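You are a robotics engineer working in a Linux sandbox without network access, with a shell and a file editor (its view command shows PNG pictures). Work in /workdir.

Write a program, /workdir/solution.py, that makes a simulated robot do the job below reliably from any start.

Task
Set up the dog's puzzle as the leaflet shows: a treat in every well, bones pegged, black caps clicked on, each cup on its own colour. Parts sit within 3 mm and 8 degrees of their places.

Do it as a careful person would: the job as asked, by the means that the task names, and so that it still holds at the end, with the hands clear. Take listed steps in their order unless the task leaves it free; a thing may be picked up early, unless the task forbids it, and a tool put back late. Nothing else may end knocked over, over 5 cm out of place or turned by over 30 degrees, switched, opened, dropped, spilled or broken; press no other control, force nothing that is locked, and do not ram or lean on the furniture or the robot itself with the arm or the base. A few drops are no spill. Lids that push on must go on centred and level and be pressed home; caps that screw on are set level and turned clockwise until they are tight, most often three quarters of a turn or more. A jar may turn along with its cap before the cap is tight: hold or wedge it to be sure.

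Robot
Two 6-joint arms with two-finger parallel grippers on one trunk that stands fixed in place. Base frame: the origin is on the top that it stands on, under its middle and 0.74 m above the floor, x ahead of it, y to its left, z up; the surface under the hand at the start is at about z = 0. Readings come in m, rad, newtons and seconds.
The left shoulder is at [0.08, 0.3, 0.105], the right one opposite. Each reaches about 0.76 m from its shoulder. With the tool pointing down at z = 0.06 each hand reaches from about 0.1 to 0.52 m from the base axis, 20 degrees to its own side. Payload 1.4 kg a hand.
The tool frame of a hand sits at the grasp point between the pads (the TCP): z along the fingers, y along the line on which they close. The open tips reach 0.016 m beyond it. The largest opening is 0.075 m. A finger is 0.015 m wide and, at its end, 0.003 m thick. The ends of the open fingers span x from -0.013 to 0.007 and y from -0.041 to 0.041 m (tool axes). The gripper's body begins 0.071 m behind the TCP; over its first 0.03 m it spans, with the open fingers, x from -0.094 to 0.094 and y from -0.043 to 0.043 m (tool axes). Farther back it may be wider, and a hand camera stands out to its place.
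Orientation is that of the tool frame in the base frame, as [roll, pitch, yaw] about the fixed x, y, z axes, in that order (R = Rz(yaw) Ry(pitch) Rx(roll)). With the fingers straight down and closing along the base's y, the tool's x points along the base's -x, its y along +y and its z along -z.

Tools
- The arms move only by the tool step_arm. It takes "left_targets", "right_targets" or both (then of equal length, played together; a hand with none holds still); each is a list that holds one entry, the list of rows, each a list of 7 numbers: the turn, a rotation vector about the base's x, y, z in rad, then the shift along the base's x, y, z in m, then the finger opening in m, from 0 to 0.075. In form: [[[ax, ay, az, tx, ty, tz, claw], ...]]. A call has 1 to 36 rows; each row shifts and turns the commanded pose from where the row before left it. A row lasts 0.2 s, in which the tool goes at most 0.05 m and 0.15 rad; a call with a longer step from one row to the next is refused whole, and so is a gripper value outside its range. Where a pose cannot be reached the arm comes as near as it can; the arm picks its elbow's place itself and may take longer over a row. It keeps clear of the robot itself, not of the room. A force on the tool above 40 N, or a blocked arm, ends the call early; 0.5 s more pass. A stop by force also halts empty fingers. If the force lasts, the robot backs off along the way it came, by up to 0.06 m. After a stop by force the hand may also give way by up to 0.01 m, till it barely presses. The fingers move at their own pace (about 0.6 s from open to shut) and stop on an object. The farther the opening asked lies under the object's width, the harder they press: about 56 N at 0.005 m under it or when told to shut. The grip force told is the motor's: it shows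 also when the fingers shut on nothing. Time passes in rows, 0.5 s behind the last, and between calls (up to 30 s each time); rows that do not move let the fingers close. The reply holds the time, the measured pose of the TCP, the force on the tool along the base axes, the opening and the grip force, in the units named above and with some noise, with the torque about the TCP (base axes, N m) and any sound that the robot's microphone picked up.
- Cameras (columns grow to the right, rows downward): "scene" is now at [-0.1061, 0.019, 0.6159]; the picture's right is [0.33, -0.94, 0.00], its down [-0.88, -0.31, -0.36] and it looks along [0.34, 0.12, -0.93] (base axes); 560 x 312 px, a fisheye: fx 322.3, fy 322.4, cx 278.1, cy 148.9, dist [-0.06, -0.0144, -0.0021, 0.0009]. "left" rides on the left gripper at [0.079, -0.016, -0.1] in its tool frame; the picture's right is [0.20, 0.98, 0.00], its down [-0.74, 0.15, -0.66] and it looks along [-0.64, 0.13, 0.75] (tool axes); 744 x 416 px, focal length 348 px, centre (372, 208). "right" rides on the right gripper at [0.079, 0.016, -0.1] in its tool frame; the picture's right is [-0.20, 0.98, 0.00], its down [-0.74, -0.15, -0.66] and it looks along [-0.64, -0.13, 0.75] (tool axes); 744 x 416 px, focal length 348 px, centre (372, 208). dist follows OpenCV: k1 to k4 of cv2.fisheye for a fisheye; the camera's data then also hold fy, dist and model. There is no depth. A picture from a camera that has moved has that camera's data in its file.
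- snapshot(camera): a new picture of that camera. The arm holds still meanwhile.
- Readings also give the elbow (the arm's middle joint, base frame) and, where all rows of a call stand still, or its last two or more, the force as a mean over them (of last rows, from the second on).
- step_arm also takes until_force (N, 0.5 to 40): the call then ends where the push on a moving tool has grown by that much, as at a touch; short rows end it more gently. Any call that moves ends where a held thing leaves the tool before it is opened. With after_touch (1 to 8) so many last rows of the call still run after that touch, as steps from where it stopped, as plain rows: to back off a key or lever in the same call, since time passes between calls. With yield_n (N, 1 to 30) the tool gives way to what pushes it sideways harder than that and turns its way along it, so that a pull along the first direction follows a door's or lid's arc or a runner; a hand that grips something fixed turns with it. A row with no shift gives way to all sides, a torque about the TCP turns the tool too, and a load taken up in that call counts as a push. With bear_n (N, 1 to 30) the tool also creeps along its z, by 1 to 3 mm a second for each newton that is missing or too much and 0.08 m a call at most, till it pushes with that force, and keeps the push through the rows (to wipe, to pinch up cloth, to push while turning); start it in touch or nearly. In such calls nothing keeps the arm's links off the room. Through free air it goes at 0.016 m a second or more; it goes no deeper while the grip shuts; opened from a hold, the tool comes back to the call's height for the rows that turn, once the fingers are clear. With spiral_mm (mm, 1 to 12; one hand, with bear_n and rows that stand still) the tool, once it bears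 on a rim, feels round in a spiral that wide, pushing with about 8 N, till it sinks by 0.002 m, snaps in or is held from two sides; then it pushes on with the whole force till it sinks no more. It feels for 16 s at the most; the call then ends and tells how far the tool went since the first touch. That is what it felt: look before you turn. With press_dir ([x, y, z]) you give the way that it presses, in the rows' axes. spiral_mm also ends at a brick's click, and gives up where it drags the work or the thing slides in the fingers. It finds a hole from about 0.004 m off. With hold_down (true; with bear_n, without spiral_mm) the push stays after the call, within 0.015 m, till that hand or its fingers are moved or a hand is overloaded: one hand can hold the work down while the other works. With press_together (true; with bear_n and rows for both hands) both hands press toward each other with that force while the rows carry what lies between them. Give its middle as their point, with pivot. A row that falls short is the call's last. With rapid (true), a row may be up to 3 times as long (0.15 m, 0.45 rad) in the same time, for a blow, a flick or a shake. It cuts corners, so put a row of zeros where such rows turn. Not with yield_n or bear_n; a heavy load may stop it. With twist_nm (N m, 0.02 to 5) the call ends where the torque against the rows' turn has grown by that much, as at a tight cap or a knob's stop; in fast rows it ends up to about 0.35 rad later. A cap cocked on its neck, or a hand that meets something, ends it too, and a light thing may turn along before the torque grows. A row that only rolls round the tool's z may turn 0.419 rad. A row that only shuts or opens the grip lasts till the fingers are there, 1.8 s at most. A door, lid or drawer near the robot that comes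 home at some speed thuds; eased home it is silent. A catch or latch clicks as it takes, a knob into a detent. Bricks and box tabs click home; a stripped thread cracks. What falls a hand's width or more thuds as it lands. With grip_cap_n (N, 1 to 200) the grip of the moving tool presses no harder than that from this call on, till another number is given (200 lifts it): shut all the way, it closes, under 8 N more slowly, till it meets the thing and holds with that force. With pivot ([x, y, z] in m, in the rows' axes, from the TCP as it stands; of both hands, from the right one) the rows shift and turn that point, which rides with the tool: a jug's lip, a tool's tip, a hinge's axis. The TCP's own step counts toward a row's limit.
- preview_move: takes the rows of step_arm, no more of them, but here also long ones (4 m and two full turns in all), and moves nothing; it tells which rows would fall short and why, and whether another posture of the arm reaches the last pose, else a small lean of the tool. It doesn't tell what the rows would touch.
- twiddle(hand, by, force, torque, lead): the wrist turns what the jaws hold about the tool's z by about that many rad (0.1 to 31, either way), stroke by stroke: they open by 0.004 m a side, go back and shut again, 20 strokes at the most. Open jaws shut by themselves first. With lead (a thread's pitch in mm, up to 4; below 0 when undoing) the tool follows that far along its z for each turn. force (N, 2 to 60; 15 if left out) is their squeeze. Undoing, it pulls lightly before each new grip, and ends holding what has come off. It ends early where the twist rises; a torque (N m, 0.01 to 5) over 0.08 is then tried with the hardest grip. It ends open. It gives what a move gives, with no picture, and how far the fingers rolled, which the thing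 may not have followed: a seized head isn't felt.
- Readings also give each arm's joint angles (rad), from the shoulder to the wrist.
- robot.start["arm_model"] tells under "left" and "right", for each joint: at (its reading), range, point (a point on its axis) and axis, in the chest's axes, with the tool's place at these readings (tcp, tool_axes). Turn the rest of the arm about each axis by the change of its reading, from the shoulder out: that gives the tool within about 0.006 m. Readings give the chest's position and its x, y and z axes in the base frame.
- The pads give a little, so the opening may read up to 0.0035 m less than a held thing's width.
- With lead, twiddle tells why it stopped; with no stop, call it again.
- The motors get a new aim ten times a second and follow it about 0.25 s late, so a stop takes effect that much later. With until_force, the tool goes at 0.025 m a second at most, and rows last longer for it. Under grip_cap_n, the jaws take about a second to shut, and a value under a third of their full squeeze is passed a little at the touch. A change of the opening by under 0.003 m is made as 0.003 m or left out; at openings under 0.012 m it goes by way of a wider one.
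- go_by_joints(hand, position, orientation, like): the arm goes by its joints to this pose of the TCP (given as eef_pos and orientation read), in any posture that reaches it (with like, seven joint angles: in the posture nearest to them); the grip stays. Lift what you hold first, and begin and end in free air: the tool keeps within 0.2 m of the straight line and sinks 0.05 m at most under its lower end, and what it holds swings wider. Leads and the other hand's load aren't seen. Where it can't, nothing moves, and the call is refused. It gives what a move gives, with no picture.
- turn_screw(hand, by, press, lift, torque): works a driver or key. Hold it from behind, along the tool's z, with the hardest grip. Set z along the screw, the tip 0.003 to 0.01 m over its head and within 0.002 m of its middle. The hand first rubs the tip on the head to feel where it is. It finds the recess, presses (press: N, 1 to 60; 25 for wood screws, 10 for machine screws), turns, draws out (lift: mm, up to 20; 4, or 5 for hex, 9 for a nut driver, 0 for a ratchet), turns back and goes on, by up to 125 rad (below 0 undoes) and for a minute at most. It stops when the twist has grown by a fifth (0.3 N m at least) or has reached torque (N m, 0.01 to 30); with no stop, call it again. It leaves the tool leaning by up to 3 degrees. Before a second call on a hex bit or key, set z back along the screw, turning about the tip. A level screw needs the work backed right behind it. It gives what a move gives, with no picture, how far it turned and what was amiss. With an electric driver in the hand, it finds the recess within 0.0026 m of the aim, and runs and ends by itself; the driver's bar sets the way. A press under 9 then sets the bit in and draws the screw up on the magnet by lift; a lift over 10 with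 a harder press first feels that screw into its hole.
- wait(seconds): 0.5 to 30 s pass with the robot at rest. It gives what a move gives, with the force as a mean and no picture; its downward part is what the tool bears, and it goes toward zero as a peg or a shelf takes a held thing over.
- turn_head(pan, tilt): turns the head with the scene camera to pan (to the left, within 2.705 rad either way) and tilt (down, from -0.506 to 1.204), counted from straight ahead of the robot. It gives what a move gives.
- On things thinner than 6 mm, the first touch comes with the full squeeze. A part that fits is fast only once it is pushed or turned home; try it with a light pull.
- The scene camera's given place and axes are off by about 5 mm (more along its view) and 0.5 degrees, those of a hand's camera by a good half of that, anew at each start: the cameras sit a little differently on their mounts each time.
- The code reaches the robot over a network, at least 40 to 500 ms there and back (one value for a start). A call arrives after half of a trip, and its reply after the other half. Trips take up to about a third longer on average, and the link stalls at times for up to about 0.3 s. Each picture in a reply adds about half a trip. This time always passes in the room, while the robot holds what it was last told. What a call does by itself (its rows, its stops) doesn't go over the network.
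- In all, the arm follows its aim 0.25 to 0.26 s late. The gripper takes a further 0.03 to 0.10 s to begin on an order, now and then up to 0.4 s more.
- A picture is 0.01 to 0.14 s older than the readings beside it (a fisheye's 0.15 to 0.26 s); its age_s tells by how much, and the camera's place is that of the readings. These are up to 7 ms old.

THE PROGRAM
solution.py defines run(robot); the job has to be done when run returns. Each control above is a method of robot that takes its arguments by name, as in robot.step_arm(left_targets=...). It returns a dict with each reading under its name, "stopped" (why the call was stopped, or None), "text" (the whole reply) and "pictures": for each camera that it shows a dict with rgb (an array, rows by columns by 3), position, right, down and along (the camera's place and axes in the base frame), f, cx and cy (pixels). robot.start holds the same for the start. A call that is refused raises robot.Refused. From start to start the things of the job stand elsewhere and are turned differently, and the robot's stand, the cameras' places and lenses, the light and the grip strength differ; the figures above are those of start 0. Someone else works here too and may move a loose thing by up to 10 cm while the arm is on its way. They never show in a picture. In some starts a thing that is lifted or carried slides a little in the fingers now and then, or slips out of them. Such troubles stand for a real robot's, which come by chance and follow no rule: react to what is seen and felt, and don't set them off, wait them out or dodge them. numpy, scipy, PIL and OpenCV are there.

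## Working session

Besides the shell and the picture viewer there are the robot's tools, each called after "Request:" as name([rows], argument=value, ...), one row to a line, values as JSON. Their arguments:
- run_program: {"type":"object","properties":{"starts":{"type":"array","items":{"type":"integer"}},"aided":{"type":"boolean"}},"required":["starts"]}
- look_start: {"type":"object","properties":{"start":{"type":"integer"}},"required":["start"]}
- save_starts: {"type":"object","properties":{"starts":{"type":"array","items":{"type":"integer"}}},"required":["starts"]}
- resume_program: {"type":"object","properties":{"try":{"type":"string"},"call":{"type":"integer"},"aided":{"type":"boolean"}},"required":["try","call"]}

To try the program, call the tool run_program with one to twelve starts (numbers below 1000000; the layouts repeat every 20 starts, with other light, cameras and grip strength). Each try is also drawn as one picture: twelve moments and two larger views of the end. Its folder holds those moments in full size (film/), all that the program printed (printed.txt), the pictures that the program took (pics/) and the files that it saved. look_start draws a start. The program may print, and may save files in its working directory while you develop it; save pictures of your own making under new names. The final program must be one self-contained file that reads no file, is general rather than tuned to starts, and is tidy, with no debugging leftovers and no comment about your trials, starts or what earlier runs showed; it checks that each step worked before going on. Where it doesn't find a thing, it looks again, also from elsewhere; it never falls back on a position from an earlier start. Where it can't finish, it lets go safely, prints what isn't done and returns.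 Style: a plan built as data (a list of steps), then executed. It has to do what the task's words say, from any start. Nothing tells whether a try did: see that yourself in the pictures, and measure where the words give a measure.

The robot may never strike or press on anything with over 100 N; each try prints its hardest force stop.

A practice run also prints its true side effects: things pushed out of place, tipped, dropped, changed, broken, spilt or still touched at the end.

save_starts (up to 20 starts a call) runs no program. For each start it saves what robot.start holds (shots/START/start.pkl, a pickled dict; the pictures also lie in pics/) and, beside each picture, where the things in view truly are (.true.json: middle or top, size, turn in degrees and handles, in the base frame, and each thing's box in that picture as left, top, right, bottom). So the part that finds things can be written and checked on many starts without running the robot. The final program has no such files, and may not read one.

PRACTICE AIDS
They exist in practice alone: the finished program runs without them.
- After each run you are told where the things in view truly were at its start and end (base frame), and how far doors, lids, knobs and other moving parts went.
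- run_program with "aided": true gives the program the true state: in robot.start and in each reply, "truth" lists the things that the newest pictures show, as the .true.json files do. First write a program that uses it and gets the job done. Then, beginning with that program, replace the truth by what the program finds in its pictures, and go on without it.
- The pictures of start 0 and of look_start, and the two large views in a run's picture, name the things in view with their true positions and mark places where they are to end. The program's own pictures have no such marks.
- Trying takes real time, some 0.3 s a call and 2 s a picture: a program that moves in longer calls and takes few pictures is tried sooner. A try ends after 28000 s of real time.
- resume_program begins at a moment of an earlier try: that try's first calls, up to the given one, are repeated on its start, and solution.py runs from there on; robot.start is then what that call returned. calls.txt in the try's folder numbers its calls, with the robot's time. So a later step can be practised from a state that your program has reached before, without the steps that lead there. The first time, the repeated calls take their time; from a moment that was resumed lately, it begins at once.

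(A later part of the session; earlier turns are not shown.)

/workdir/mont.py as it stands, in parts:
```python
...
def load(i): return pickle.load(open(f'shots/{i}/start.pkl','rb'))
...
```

View /workdir/v/m0.png

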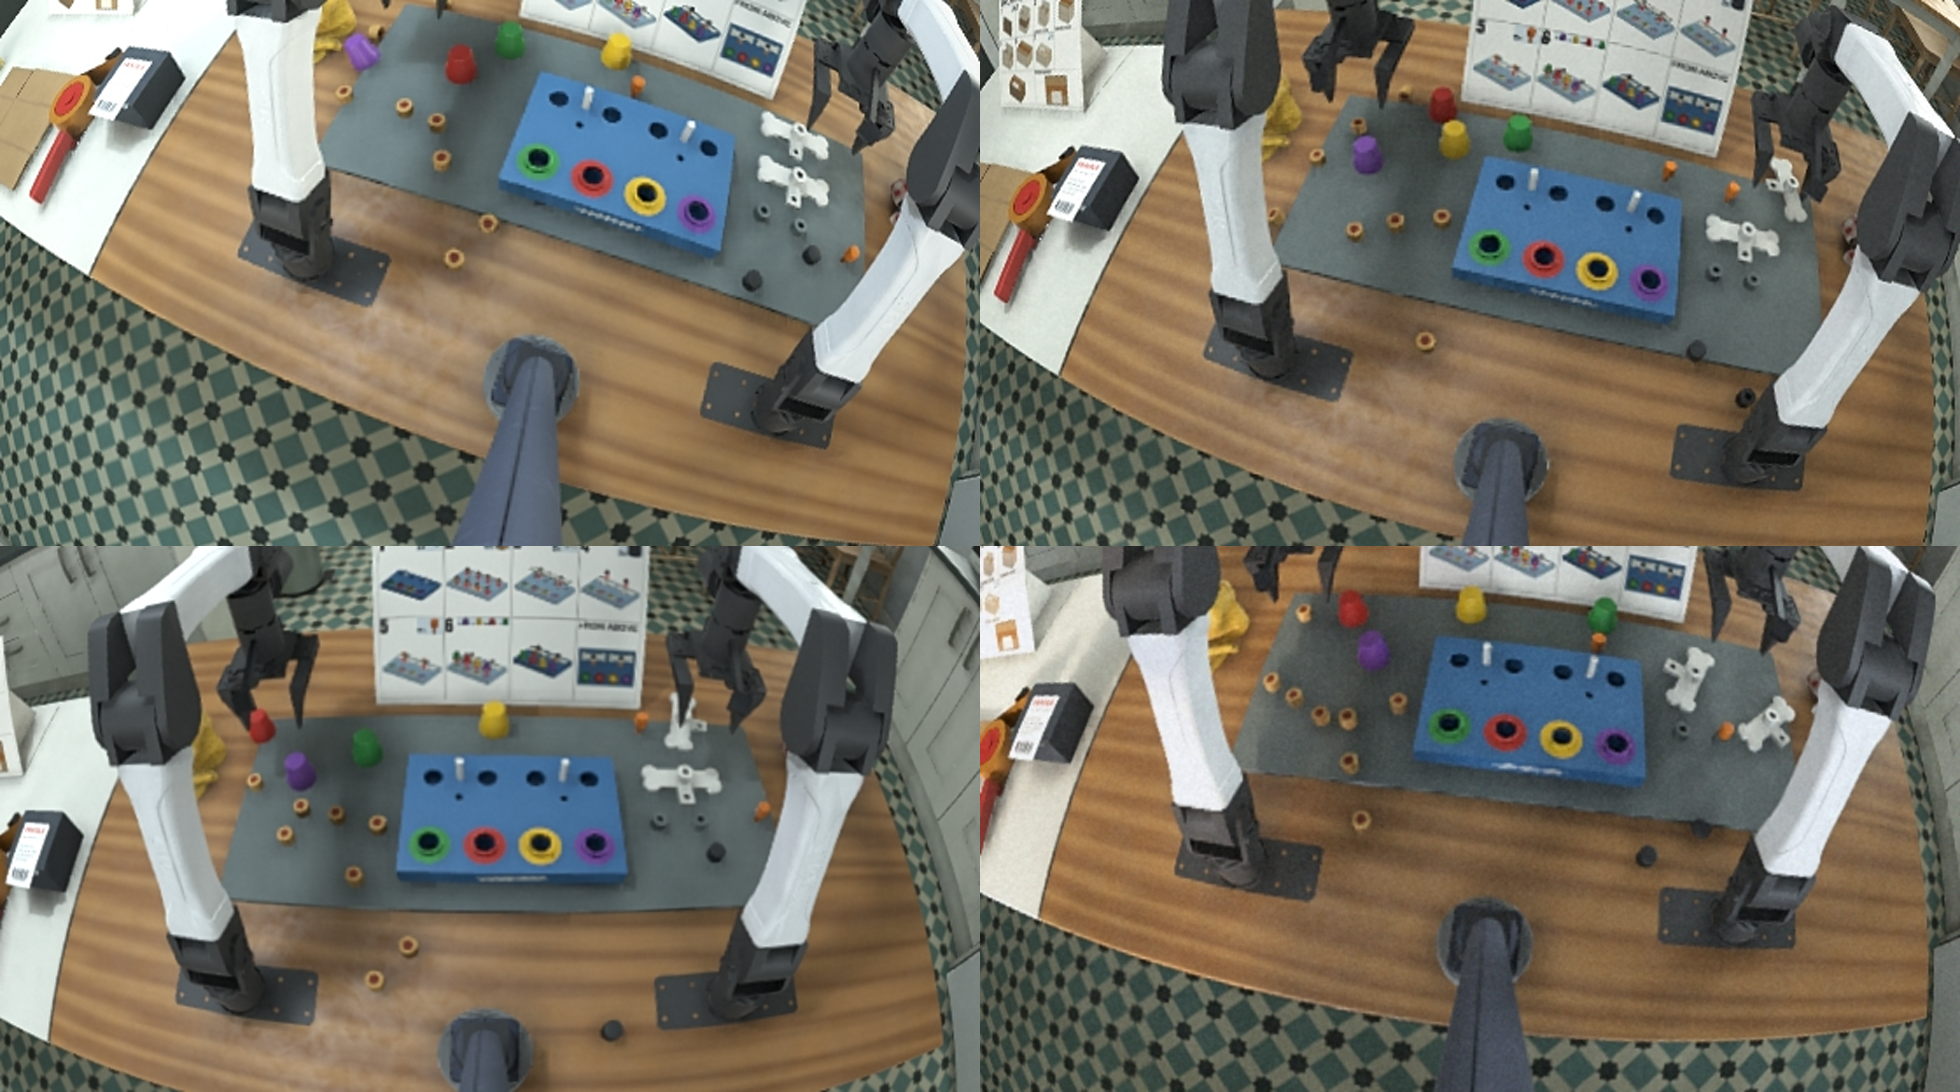

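View /workdir/v/m1.png

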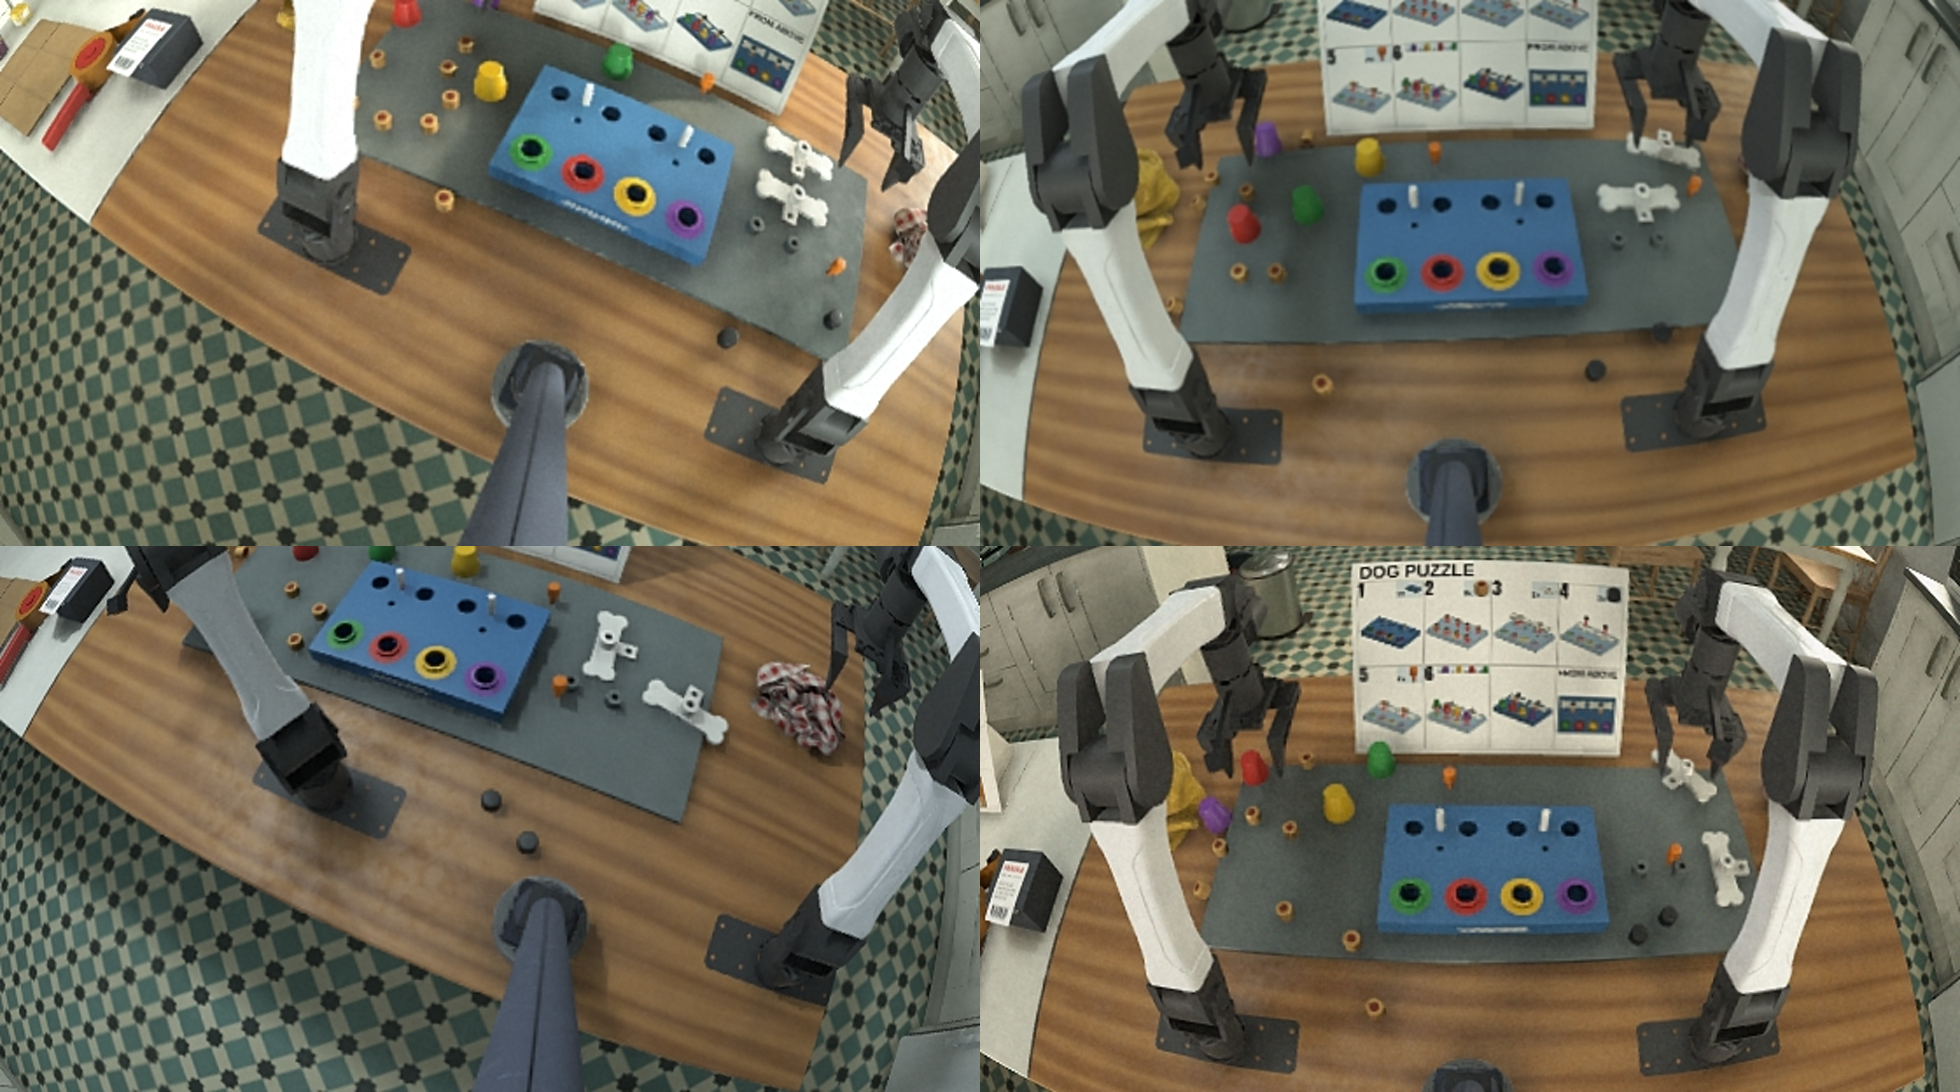

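View /workdir/v/m2.png

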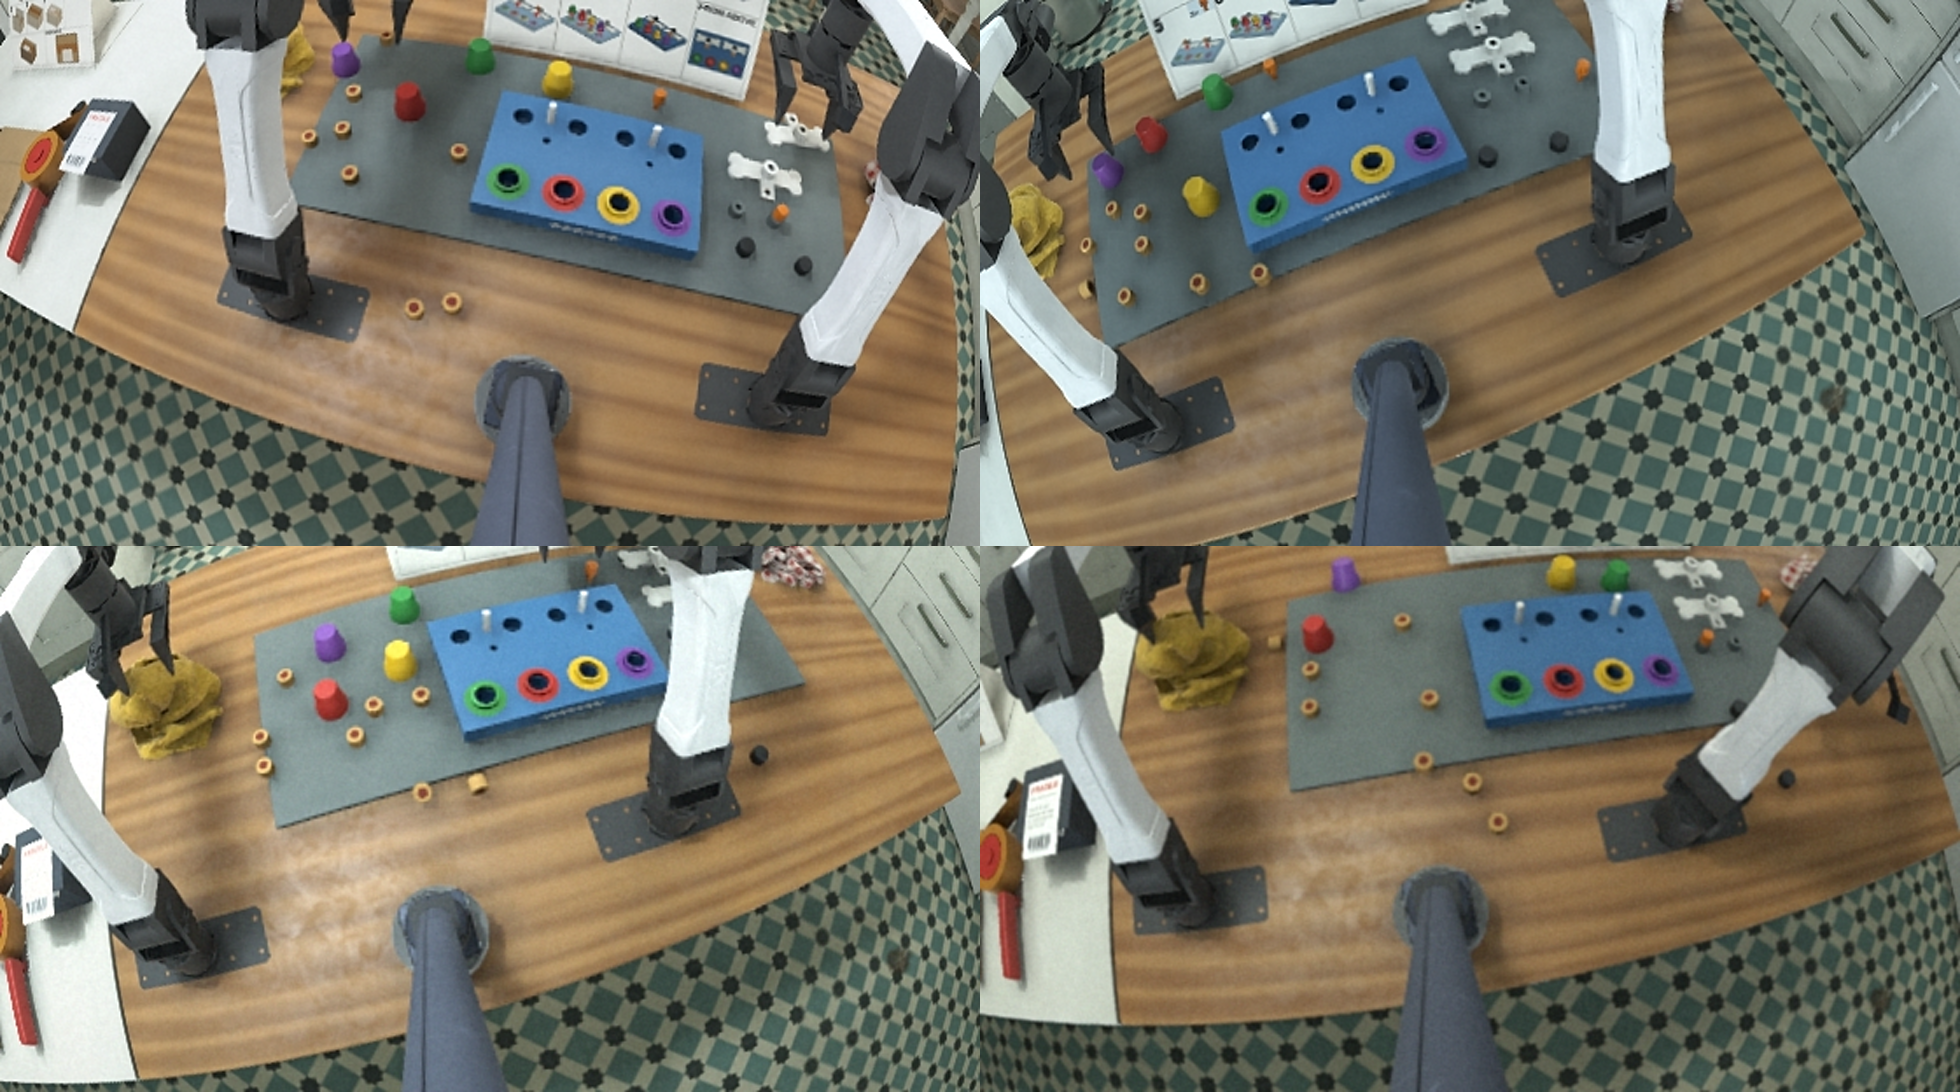

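View /workdir/v/m3.png

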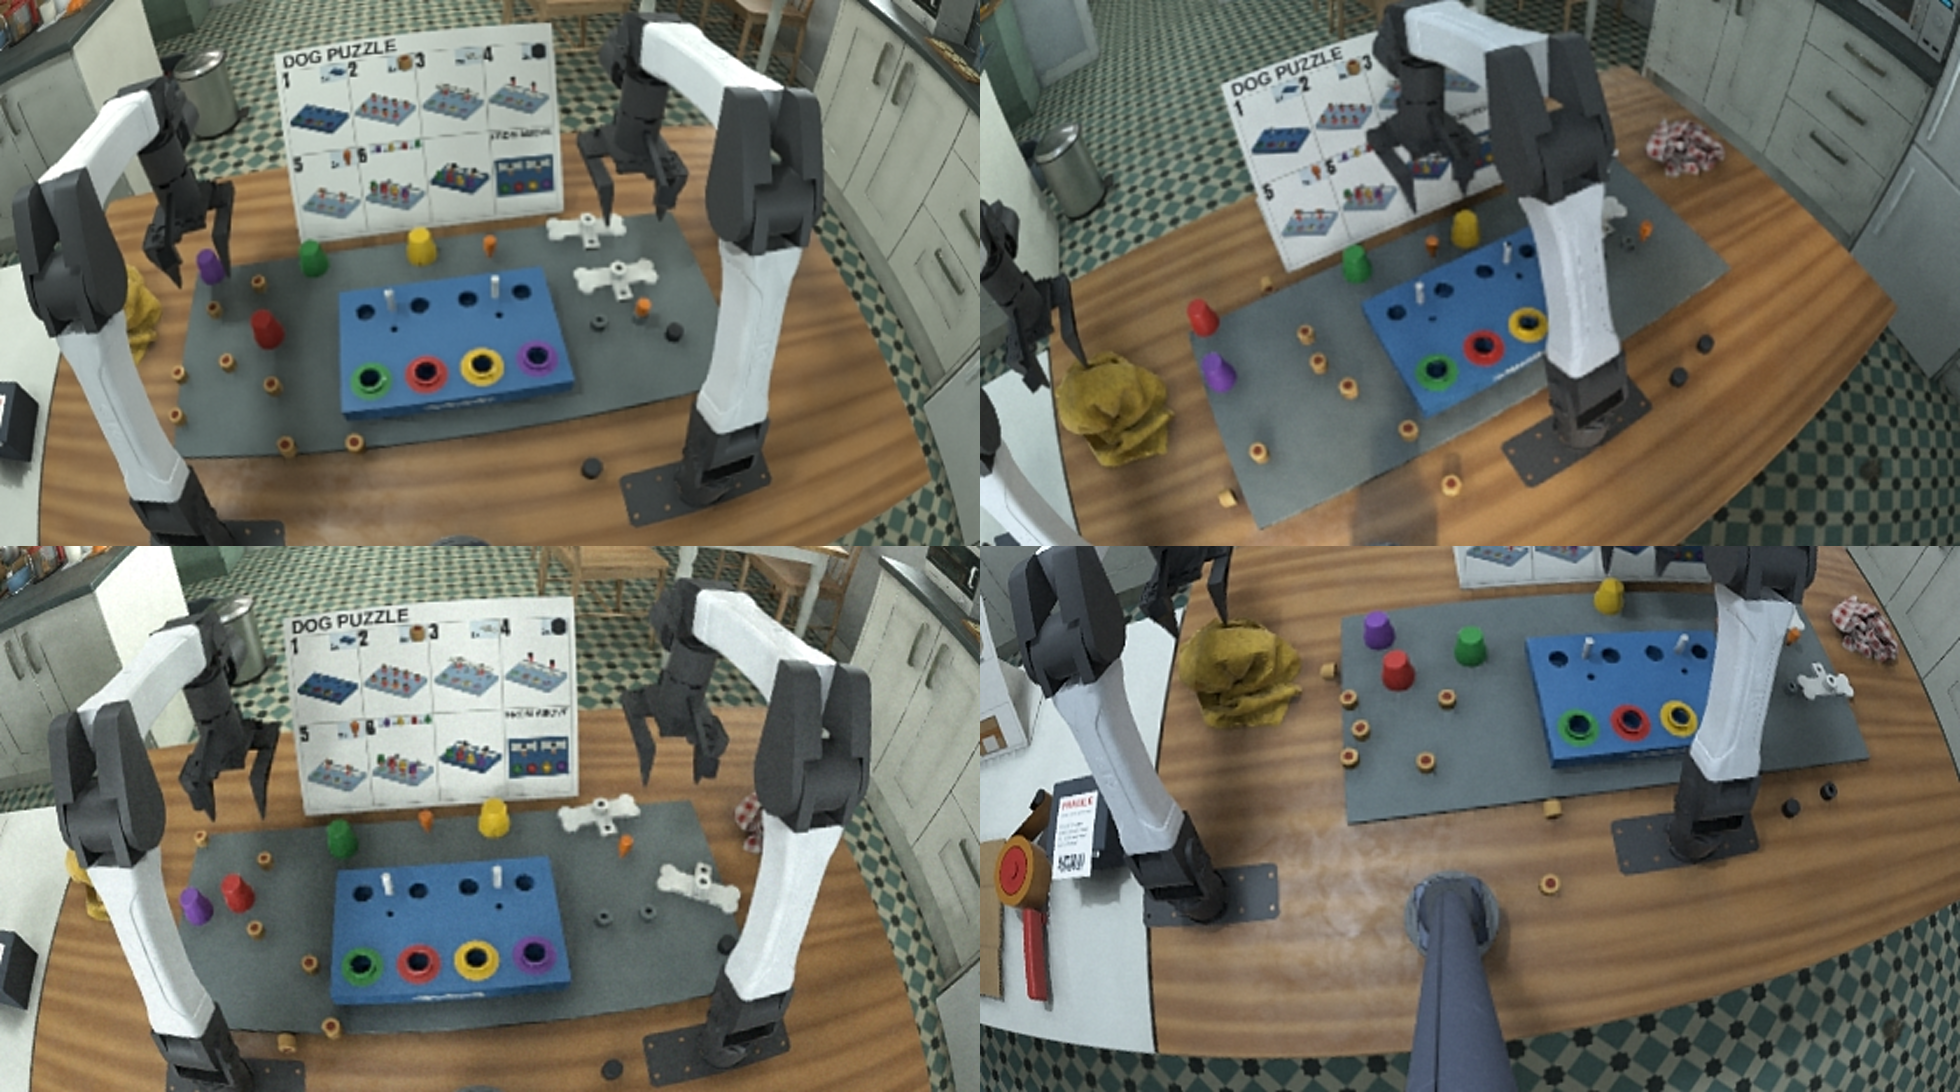

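View /workdir/v/m4.png

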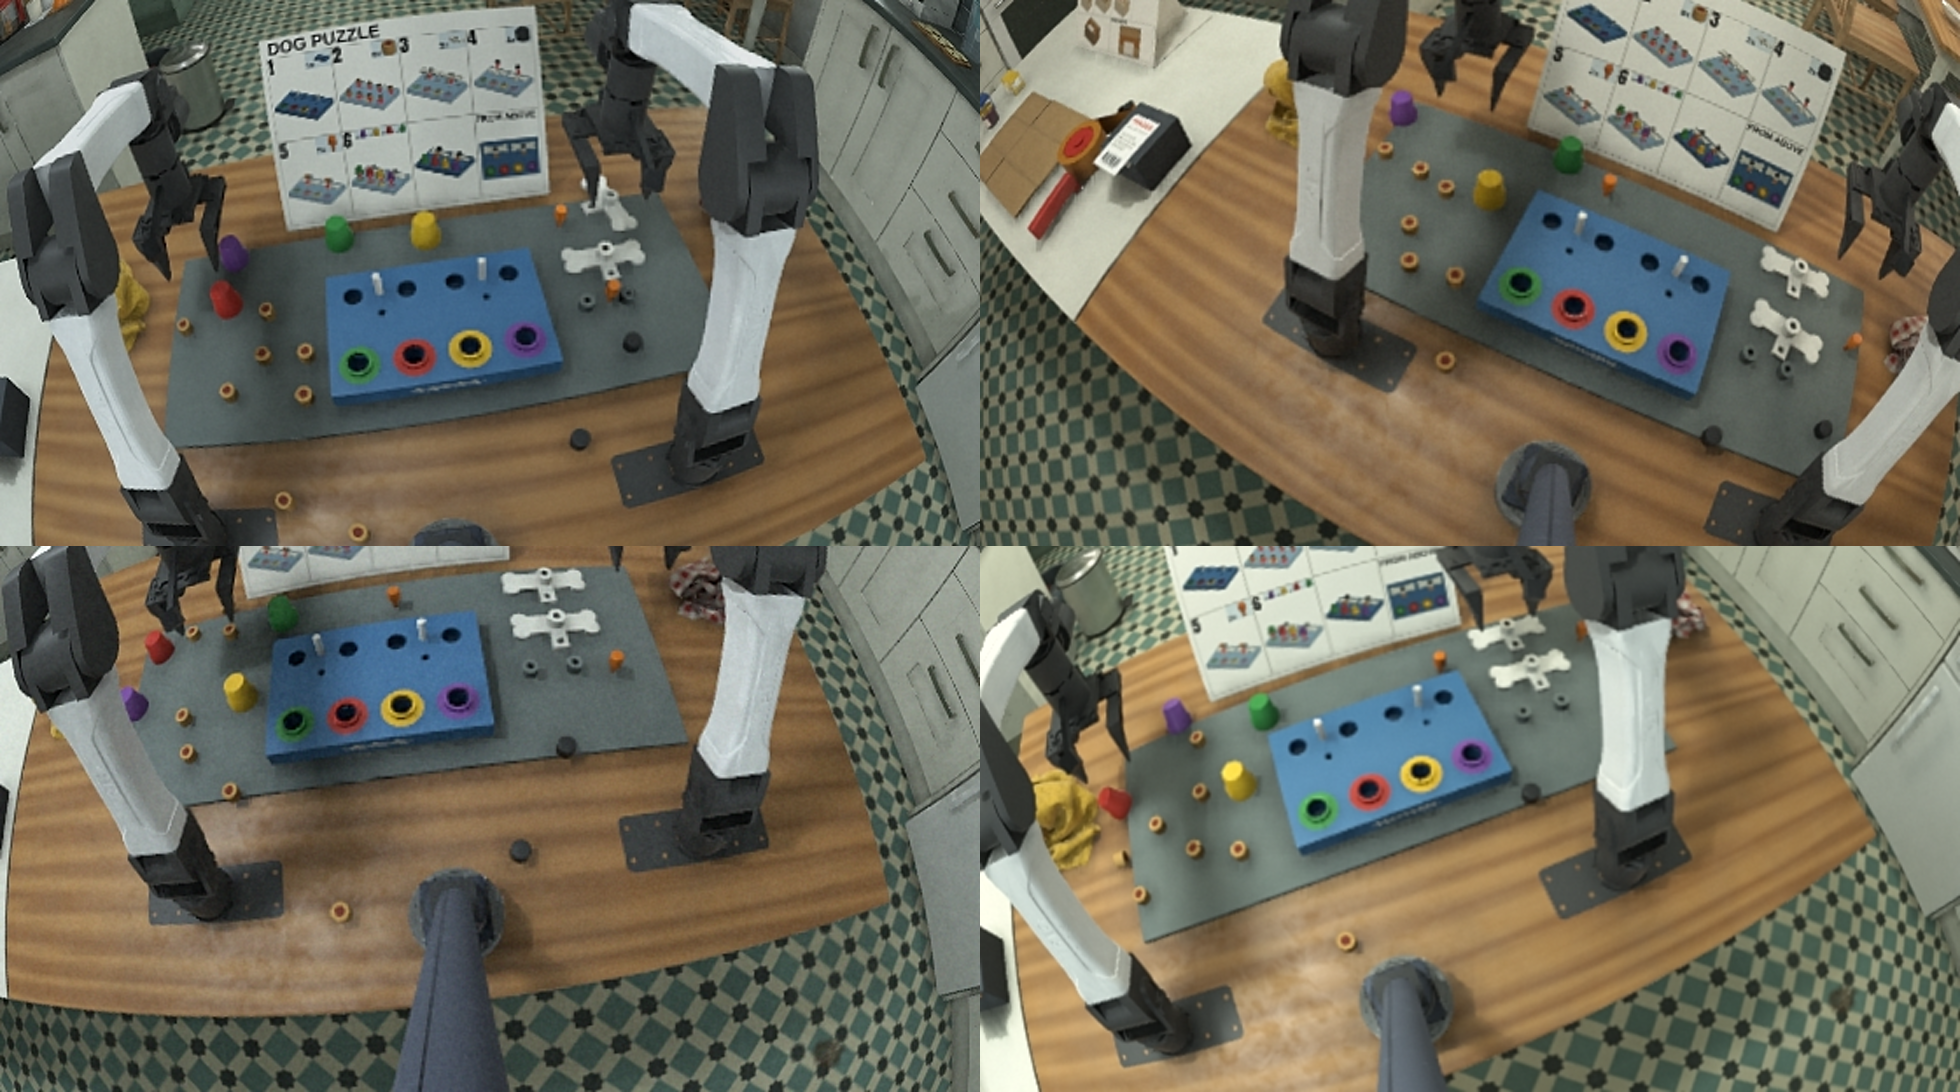

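```bash
cd /workdir; cat > tab.py <<'E'
import json,pickle,numpy as np
for i in range(20):
    T={}
    for c in ['scene','left','right']:
        for t in json.load(open(f'shots/{i}/pics/000_{c}.true.json'))['things']:
            T[(t['name'],tuple(t['centre']))]=t
    s=pickle.load(open(f'shots/{i}/start.pkl','rb'))
    print('--',i,np.round(s['left_eef_pos'],2),np.round(s['right_eef_pos'],2))
    by={}
    for t in T.values(): by.setdefault(t['name'].split()[-1] if 'cup' not in t['name'] else 'cup',[]).append(t)
    for k,v in by.items():
        print('  ',k,' '.join('(%d,%d,%d%s%s)'%(*[round(1000*a) for a in t['centre']],' t%d'%t['tilt'] if t['tilt'] else '',' y%d'%t['yaw'] if k=='paddle' else '') for t in v))
E
python3 tab.py
```

```text
-- 0 [0.4  0.29 0.11] [ 0.4  -0.29  0.12]
   treat (111,127,9) (168,105,13 t31) (228,188,18) (280,215,18) (515,297,11 t90) (289,358,18) (422,375,11 t90) (290,266,18)
   cup (450,170,30) (381,220,30) (488,18,30) (365,371,27 t21)
   paddle (455,-280,21 y-90) (370,-280,21 y-90)
   peg (426,-21,28) (286,-375,28)
-- 1 [0.4  0.29 0.12] [ 0.4  -0.29  0.12]
   treat (272,202,18) (246,373,12 t23) (125,119,9) (246,250,18) (520,268,11 t90) (427,313,18) (354,351,18) (293,144,18)
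   cup (460,75,30) (490,198,30) (425,162,30) (368,276,30)
   paddle (497,-361,21 y-170) (370,-280,21 y-90)
   peg (448,-151,28) (440,-253,28)
-- 2 [0.4  0.29 0.11] [ 0.4  -0.29  0.12]
   treat (217,166,18) (273,270,18) (85,128,9) (129,92,9) (362,340,18) (318,256,18) (308,203,18) (293,144,18)
   cup (419,176,30) (467,359,30) (473,-7,30) (376,270,30)
   paddle (494,-313,21 y-17) (370,-280,21 y-90)
   peg (472,-227,28) (313,-388,28)
-- 3 [0.4  0.29 0.11] [ 0.4  -0.29  0.12]
   treat (263,205,18) (264,243,18) (199,188,18) (129,159,9) (446,322,18) (289,288,18) (313,330,18) (293,144,18)
   cup (486,-122,30) (450,245,30) (474,72,30) (372,195,30)
   paddle (408,-247,21 y155) (343,-384,21 y-48)
   peg (422,-111,28) (305,-290,28)
-- 4 [0.4  0.29 0.11] [ 0.4  -0.29  0.12]
   treat (162,194,9) (230,320,18) (250,261,18) (324,385,18) (400,283,18) (298,255,18) (345,283,18)
   cup (464,73,30) (425,397,30) (344,218,30) (519,305,26 t14)
   paddle (455,-230,21 y-90) (370,-230,21 y-90)
   peg (493,-58,28) (297,-311,28)
   cap (149,-187,9)
-- 5 [0.4  0.29 0.11] [ 0.4  -0.29  0.12]
   treat (273,221,18) (231,372,13 t30) (124,150,9) (275,275,18) (412,289,18) (402,372,13 t30) (521,211,11 t90) (445,354,18)
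   cup (376,189,30) (350,280,30) (456,105,30) (512,273,27 t20)
   paddle (483,-348,21 y72) (370,-280,21 y-90)
   peg (455,10,28) (388,-365,28)
-- 6 [0.19 0.63 0.11] [ 0.4  -0.29  0.12]
   treat (239,615,18) (231,448,18) (383,681,11 t90) (446,679,11 t90) (319,515,18) (293,444,18)
   cup (442,422,30) (410,552,30) (455,283,30) (487,585,30)
   paddle (392,34,21 y4) (344,-89,21 y80)
   peg (437,139,28) (284,80,28)
   cap (118,104,9) (87,46,9)
-- 7 [0.4  0.29 0.11] [ 0.4  -0.29  0.12]
   treat (262,371,13 t32) (115,108,9) (236,236,18) (199,142,18) (331,357,18) (390,318,18) (364,252,18) (499,253,18)
   cup (492,134,30) (478,338,30) (408,188,30) (388,383,25 t13)
   paddle (481,-333,21 y-144) (307,-370,21 y-1)
   peg (452,29,28) (319,-277,28)
-- 8 [0.4  0.29 0.11] [ 0.4  -0.29  0.12]
   treat (80,142,9) (276,352,18) (97,101,9) (231,273,18) (365,320,18) (298,310,18) (485,312,18) (293,144,18)
   cup (465,158,30) (358,232,30) (447,40,30) (421,356,30)
   paddle (484,-342,21 y104) (370,-280,21 y-90)
   peg (449,-105,28) (305,-290,28)
-- 9 [0.4  0.29 0.11] [ 0.4  -0.29  0.12]
   treat (277,375,11 t90) (232,301,18) (205,189,18) (184,108,18) (371,305,18) (292,261,18) (341,255,18) (335,358,18)
   cup (483,108,30) (464,223,30) (319,159,30) (441,307,30)
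   paddle (455,-280,21 y-90) (370,-280,21 y-90)
   peg (476,20,28) (291,-372,28)
-- 10 [0.4  0.29 0.11] [ 0.4  -0.29  0.12]
   treat (169,-24,13 t31) (159,-89,11 t90) (259,158,18) (262,36,18) (302,158,18) (387,114,18) (298,5,18) (293,-56,18)
   cup (450,-69,30) (324,58,30) (353,-42,30) (419,45,30)
   paddle (455,-480,21 y-90) (370,-480,21 y-90)
   peg (437,-350,28)
   cap (93,-461,9)
-- 11 [0.4  0.29 0.12] [ 0.16 -0.54  0.12]
   treat (266,-28,18) (181,-9,18) (95,-81,9) (148,-61,9) (400,-10,18) (415,175,11 t90) (345,121,18) (285,124,18)
   cup (438,-334,30) (402,110,30) (453,-252,30) (514,66,27 t17)
   paddle (455,-480,21 y-90) (370,-480,21 y-90)
   peg (305,-430,28) (387,-588,28)
-- 12 [0.4  0.29 0.11] [ 0.4  -0.29  0.12]
   treat (235,351,18) (185,187,18) (272,207,18) (181,100,18) (314,277,18) (408,310,18) (446,239,18) (301,355,18)
   cup (475,153,30) (358,218,30) (470,-9,30) (488,327,30)
   paddle (470,-262,21 y-93) (370,-280,21 y-90)
   peg (450,-107,28) (305,-290,28)
-- 13 [0.4  0.29 0.11] [ 0.4  -0.29  0.12]
   treat (183,131,11 t90) (160,-114,18) (218,66,18) (77,-124,9) (467,-35,11 t90) (300,-55,18) (248,-75,18) (350,-56,18)
   cup (421,-165,30) (448,77,30) (398,-335,30) (349,79,30)
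   paddle (436,-621,21 y-86) (320,-530,21 y-90)
   peg (389,-273,28) (253,-572,28)
-- 14 [0.4  0.29 0.12] [ 0.4  -0.29  0.12]
   treat (114,222,11 t90) (217,193,18) (132,162,18) (433,398,18) (383,277,18) (269,275,18)
   cup (409,161,30) (325,310,30) (428,-56,30) (305,375,30)
   paddle (424,-215,21 y-81) (293,-332,21 y61)
   peg (427,39,28) (356,-230,28)
   cap (56,-156,9) (191,-339,18)
-- 15 [0.4  0.29 0.11] [ 0.4  -0.29  0.12]
   treat (209,100,18) (114,-132,11 t90) (26,-113,9) (190,8,18) (294,98,18) (275,-27,18) (352,126,11 t90) (246,84,18)
   cup (350,-67,30) (325,32,30) (425,-283,30) (398,54,30)
   paddle (435,-619,21 y170) (268,-626,21 y92)
   peg (370,-452,28) (342,-583,28)
-- 16 [0.4  0.29 0.1 ] [ 0.4  -0.29  0.12]
   treat (99,183,9) (248,254,18) (53,99,9) (231,148,18) (368,201,18) (361,334,18) (298,205,18) (293,144,18)
   cup (484,93,30) (394,266,30) (465,-35,30) (480,262,30)
   paddle (481,-314,21 y-170) (370,-280,21 y-90)
   peg (454,-234,28) (308,-265,28)
-- 17 [0.4  0.29 0.11] [ 0.4  -0.29  0.12]
   treat (189,201,18) (182,262,18) (88,162,9) (318,323,18) (231,290,18) (329,389,18) (305,276,18)
   cup (435,146,30) (325,220,30) (410,408,30)
   paddle (405,-230,21 y-90) (304,-230,21 y-99)
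   peg (405,77,28) (333,-340,28)
   cap (134,-163,18) (199,-323,18)
-- 18 [0.4  0.29 0.11] [ 0.4  -0.29  0.12]
   treat (250,336,18) (22,128,9) (183,264,18) (515,310,11 t90) (451,293,18) (311,352,18) (467,362,18)
   cup (458,207,30) (452,423,30) (327,259,30) (353,453,30)
   paddle (455,-180,21 y-90) (370,-180,21 y-90)
   peg (448,38,28) (296,-242,28)
   cap (68,-79,9)
-- 19 [0.4  0.29 0.11] [ 0.4  -0.29  0.12]
   treat (94,41,9) (240,295,18) (250,137,18) (276,200,18) (358,177,18) (311,327,11 t90) (335,253,18) (453,170,18)
   cup (450,61,30) (401,324,27 t17) (349,117,30) (513,201,27 t18)
   paddle (455,-330,21 y-90) (370,-330,21 y-90)
   peg (427,-205,28) (412,-434,28)
```

```bash
cd /workdir; cat > solution.py <<'E'
import numpy as np, os, sys, pickle, time
from scipy.spatial.transform import Rotation as Rot
def pose(r,h): return np.array(r[h+'_eef_pos']), Rot.from_euler('xyz',r[h+'_orientation'])
DOWN=Rot.from_euler('xyz',[np.pi,0,np.pi])
def run(robot):
    print(os.getcwd(), __file__, sys.version, os.listdir('.'), os.path.exists('/workdir/tab.py'))
    print([a for a in dir(robot) if not a.startswith('__')])
    st=robot.start
    print(st.keys())
    cmd={h:pose(st,h) for h in ('left','right')}
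    log=[]
    def move(h,p,R,g=0.075,**k):
        p0,R0=cmd[h]; p=np.array(p,float)
        rv=(R*R0.inv()).as_rotvec(); d=p-p0
        n=int(max(1,np.ceil(np.linalg.norm(d)/0.04),np.ceil(np.linalg.norm(rv)/0.14)))
        r=robot.step_arm(**{h+'_targets':[[[*(rv/n),*(d/n),g]]*n]},**k)
        cmd[h]=(p,R)
        q,Q=pose(r,h)
        print('move',h,p,'->',q,np.degrees((Q*R.inv()).as_rotvec()).round(2),list(r['pictures']),r['time'])
        log.append(r)
        return r
    r=robot.turn_head(pan=0,tilt=0.95); print(r['text']); print(list(r['pictures']));log.append(r)
    r=move('right',[0.38,-0.2,0.2],DOWN); print(r['text'])
    r=robot.snapshot(camera='right'); print(r['text']);log.append(r)
    for p,pit in [([0.45,-0.08,0.2],-0.5),([0.48,-0.08,0.17],-0.6),([0.48,0.0,0.17],-0.6),([0.48,0.08,0.17],-0.6),([0.48,0.08,0.23],-0.6),([0.48,0.0,0.23],-0.6),([0.48,-0.08,0.23],-0.6)]:
        move('right',p,Rot.from_rotvec([0,pit,0])*DOWN)
        log.append(robot.snapshot(camera='right'))
    for p in [[0.33,-0.05,0.2],[0.3,-0.05,0.14],[0.38,-0.07,0.11],[0.30,-0.25,0.12],[0.25,-0.3,0.10]]:
        move('right',p,DOWN)
        log.append(robot.snapshot(camera='right'))
    pickle.dump(log,open('log.pkl','wb'))
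E
```

```text
(no output)
```

Request:
run_program(starts=[0], aided=true)

```text
start 0: the program ran to its end; ended at 26 s after 27 calls; force stops 1, the hardest at 40 N; side effects: puzzle board is still touched; picture: runs/003_start0/film.png
truly, at the start (base frame, m): marrow treat middle [0.111, 0.127, 0.009], turned 135.0 degrees; marrow treat middle [0.168, 0.105, 0.013], turned -76.0 degrees; marrow treat middle [0.228, 0.188, 0.018], turned -128.0 degrees; marrow treat middle [0.28, 0.215, 0.018], turned 166.0 degrees; marrow treat middle [0.515, 0.297, 0.011], turned 96.0 degrees; marrow treat middle [0.289, 0.358, 0.018], turned -173.0 degrees; marrow treat middle [0.422, 0.375, 0.011], turned 178.0 degrees; marrow treat middle [0.29, 0.266, 0.018], turned -47.0 degrees; green puzzle cup middle [0.45, 0.17, 0.03], turned -90.0 degrees; red puzzle cup middle [0.381, 0.22, 0.03], turned 21.0 degrees; yellow puzzle cup middle [0.488, 0.018, 0.03], turned 1.0 degrees; purple puzzle cup middle [0.365, 0.371, 0.027], turned 114.0 degrees; bone paddle middle [0.455, -0.28, 0.021], turned -90.0 degrees; lock peg middle [0.426, -0.021, 0.028], turned 149.0 degrees; bone paddle middle [0.37, -0.28, 0.021], turned -90.0 degrees; lock peg middle [0.286, -0.375, 0.028], turned -60.0 degrees
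truly, at the end (base frame, m): marrow treat middle [0.111, 0.127, 0.009], turned 135.0 degrees; marrow treat middle [0.168, 0.105, 0.013], turned -78.0 degrees; marrow treat middle [0.228, 0.186, 0.018], turned -128.0 degrees; marrow treat middle [0.28, 0.213, 0.018], turned 166.0 degrees; marrow treat middle [0.515, 0.297, 0.011], turned 96.0 degrees; marrow treat middle [0.289, 0.356, 0.018], turned -172.0 degrees; marrow treat middle [0.422, 0.375, 0.011], turned 178.0 degrees; marrow treat middle [0.29, 0.264, 0.018], turned -47.0 degrees; green puzzle cup middle [0.45, 0.168, 0.03], turned -90.0 degrees; red puzzle cup middle [0.381, 0.218, 0.03], turned 21.0 degrees; yellow puzzle cup middle [0.512, 0.041, 0.027], turned -65.0 degrees; purple puzzle cup middle [0.365, 0.37, 0.027], turned 114.0 degrees; bone paddle middle [0.454, -0.282, 0.021], turned -90.0 degrees; lock peg middle [0.51, -0.086, 0.011], turned -57.0 degrees; bone paddle middle [0.367, -0.317, 0.021], turned -86.0 degrees; lock peg middle [0.285, -0.377, 0.028], turned -60.0 degrees
ght_eef_pos: [0.3987, -0.2928, 0.1219]
right_orientation: [3.126, -0.017, 3.14]
right_force: [-0.8, 0.2, 0.5]
right_torque: [0.0, 0.03, -0.01]
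right_finger_gap: 0.075
right_finger_force: 0.0
right_joint angles: [0.012, 0.452, 0.0, 1.285, 1.422, 1.555, 0.014]
right_elbow: [0.1948, -0.298, 0.343]
chest position: [0.0, -0.0001, 0.105]
chest axes: [[1.0, 0.0, 0.0], [0.0, 1.0, 0.0], [0.0, 0.0, 1.0]]
head pan, tilt: [-0.002, 0.949]
[]
move right [ 0.38 -0.2   0.2 ] -> [ 0.3919 -0.2525  0.1432] [0.65 1.38 1.  ] [] 2.6
time: 2.6
left_eef_pos: [0.398, 0.2927, 0.1134]
left_orientation: [-3.124, -0.008, -3.138]
left_force: [-0.9, -0.9, -0.2]
left_torque: [-0.02, -0.02, -0.02]
left_finger_gap: 0.075
left_finger_force: 0.0
left_joint angles: [0.01, 0.438, 0.0, 1.339, 1.374, 1.553, 0.016]
left_elbow: [0.192, 0.298, 0.3442]
right_eef_pos: [0.3919, -0.2525, 0.1432]
right_orientation: [3.13, -0.024, -3.124]
right_force: [-0.4, 0.8, -1.9]
right_torque: [0.04, -0.04, 0.03]
right_finger_gap: 0.075
right_finger_force: 0.1
right_joint angles: [0.12, 0.452, 0.0, 1.201, 1.511, 1.555, 0.105]
right_elbow: [0.194, -0.2841, 0.3429]
right hand out of reach, approached as far as the arm can: row 2 (row 2: joint 4 at its end (1 is at the shoulder); short by 0.008 m and 0.0 rad)
right joints allow a turn about the tool's z of: [1.92, -2.269]
chest position: [0.0, -0.0001, 0.105]
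chest axes: [[1.0, 0.0, 0.0], [0.0, 1.0, 0.0], [0.0, 0.0, 1.0]]
head pan, tilt: [-0.002, 0.949]
taken
move right [ 0.45 -0.08  0.2 ] -> [ 0.4507 -0.1309  0.1445] [0.23 3.96 1.72] [] 4.8
move right [ 0.48 -0.08  0.17] -> [ 0.4801 -0.1277  0.1233] [0.85 2.69 0.52] [] 6.5
move right [0.48 0.   0.17] -> [ 0.489  -0.0504  0.1296] [ 1.96 -0.44  2.13] [] 8.2
move right [0.48 0.08 0.17] -> [0.4924 0.0323 0.1333] [ 2.8  -1.03  1.93] [] 9.9
move right [0.48 0.08 0.23] -> [0.4873 0.0275 0.1615] [ 2.05 -0.64  1.04] [] 11.7
move right [0.48 0.   0.23] -> [ 0.4885 -0.0581  0.1424] [-0.74  1.38 -0.99] [] 13.8
move right [ 0.48 -0.08  0.23] -> [ 0.4886 -0.14    0.145 ] [-0.82  1.67 -1.85] [] 15.5
move right [ 0.33 -0.05  0.2 ] -> [ 0.35   -0.1077  0.126 ] [ 0.62 -2.8   0.51] [] 17.9
move right [ 0.3  -0.05  0.14] -> [ 0.3043 -0.1125  0.0579] [-1.98  2.69  0.14] [] 19.6
move right [ 0.38 -0.07  0.11] -> [ 0.343  -0.1182  0.0557] [ 0.78  8.81 -2.25] [] 21.5
move right [ 0.3  -0.25  0.12] -> [ 0.3325 -0.2621  0.049 ] [ 9.46 -3.86 -4.2 ] [] 24.1
move right [ 0.25 -0.3   0.1 ] -> [ 0.2896 -0.2998  0.0326] [11.17 -3.97 -6.33] [] 25.9
```

```bash
cd /workdir; ls -R runs/003_start0; head -20 runs/003_start0/printed.txt; cat runs/003_start0/calls.txt | cut -c1-200
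```

```text
runs/003_start0:
calls.txt
film
film.png
log.pkl
pics
printed.txt
solution.py

runs/003_start0/film:
00_0s.png
01_0s.png
02_5s.png
03_5s.png
04_10s.png
05_10s.png
06_16s.png
07_16s.png
08_21s.png
09_21s.png
10_26s.png
11_26s.png

runs/003_start0/pics:
000_left.json
000_left.png
000_right.json
000_right.png
000_scene.json
000_scene.png
003_right.json
003_right.png
005_right.json
005_right.png
008_right.json
008_right.png
010_right.json
010_right.png
012_right.json
012_right.png
015_right.json
015_right.png
017_right.json
017_right.png
020_right.json
020_right.png
022_right.json
022_right.png
024_right.json
024_right.png
027_right.json
027_right.png
029_right.json
029_right.png
031_right.json
031_right.png
/workdir/runs/003_start0 solution.py 3.13.15 (main, Aug  5 2026, 12:25:43) [GCC 15.3.0] ['.link', 'solution.py', 'printed.txt', 'pics'] True
['Refused', '_answer', '_n', 'start']
dict_keys(['stopped', 'text', 'time', 'left_eef_pos', 'left_orientation', 'left_force', 'left_torque', 'left_finger_gap', 'left_finger_force', 'left_joint angles', 'left_elbow', 'right_eef_pos', 'right_orientation', 'right_force', 'right_torque', 'right_finger_gap', 'right_finger_force', 'right_joint angles', 'right_elbow', 'chest position', 'chest axes', 'head pan, tilt', 'truth', 'pictures', 'arm_model'])
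time: 1.4
left_eef_pos: [0.398, 0.2927, 0.1134]
left_orientation: [-3.124, -0.008, -3.138]
left_force: [0.3, -0.8, -0.1]
left_torque: [-0.02, 0.03, 0.0]
left_finger_gap: 0.075
left_finger_force: 0.0
left_joint angles: [0.01, 0.438, 0.0, 1.339, 1.374, 1.553, 0.016]
left_elbow: [0.192, 0.298, 0.3442]
right_eef_pos: [0.3987, -0.2928, 0.1219]
right_orientation: [3.126, -0.017, 3.14]
right_force: [-0.8, 0.2, 0.5]
right_torque: [0.0, 0.03, -0.01]
right_finger_gap: 0.075
right_finger_force: 0.0
right_joint angles: [0.012, 0.452, 0.0, 1.285, 1.422, 1.555, 0.014]
right_elbow: [0.1948, -0.298, 0.343]
1 1.4 s turn_head
2 2.6 s step_arm
3 3.0 s snapshot
4 4.8 s step_arm
5 5.1 s snapshot
6 6.5 s step_arm
7 6.8 s snapshot
8 8.2 s step_arm
9 8.5 s snapshot
10 9.9 s step_arm
11 10.2 s snapshot
12 11.7 s step_arm
13 12.0 s snapshot
14 13.8 s step_arm
15 14.1 s snapshot
16 15.5 s step_arm
17 15.9 s snapshot
18 17.9 s step_arm
19 18.2 s snapshot
20 19.6 s step_arm
21 19.9 s snapshot
22 21.5 s step_arm
23 21.8 s snapshot
24 24.1 s step_arm
25 24.5 s snapshot
26 25.9 s step_arm
27 26.2 s snapshot
```

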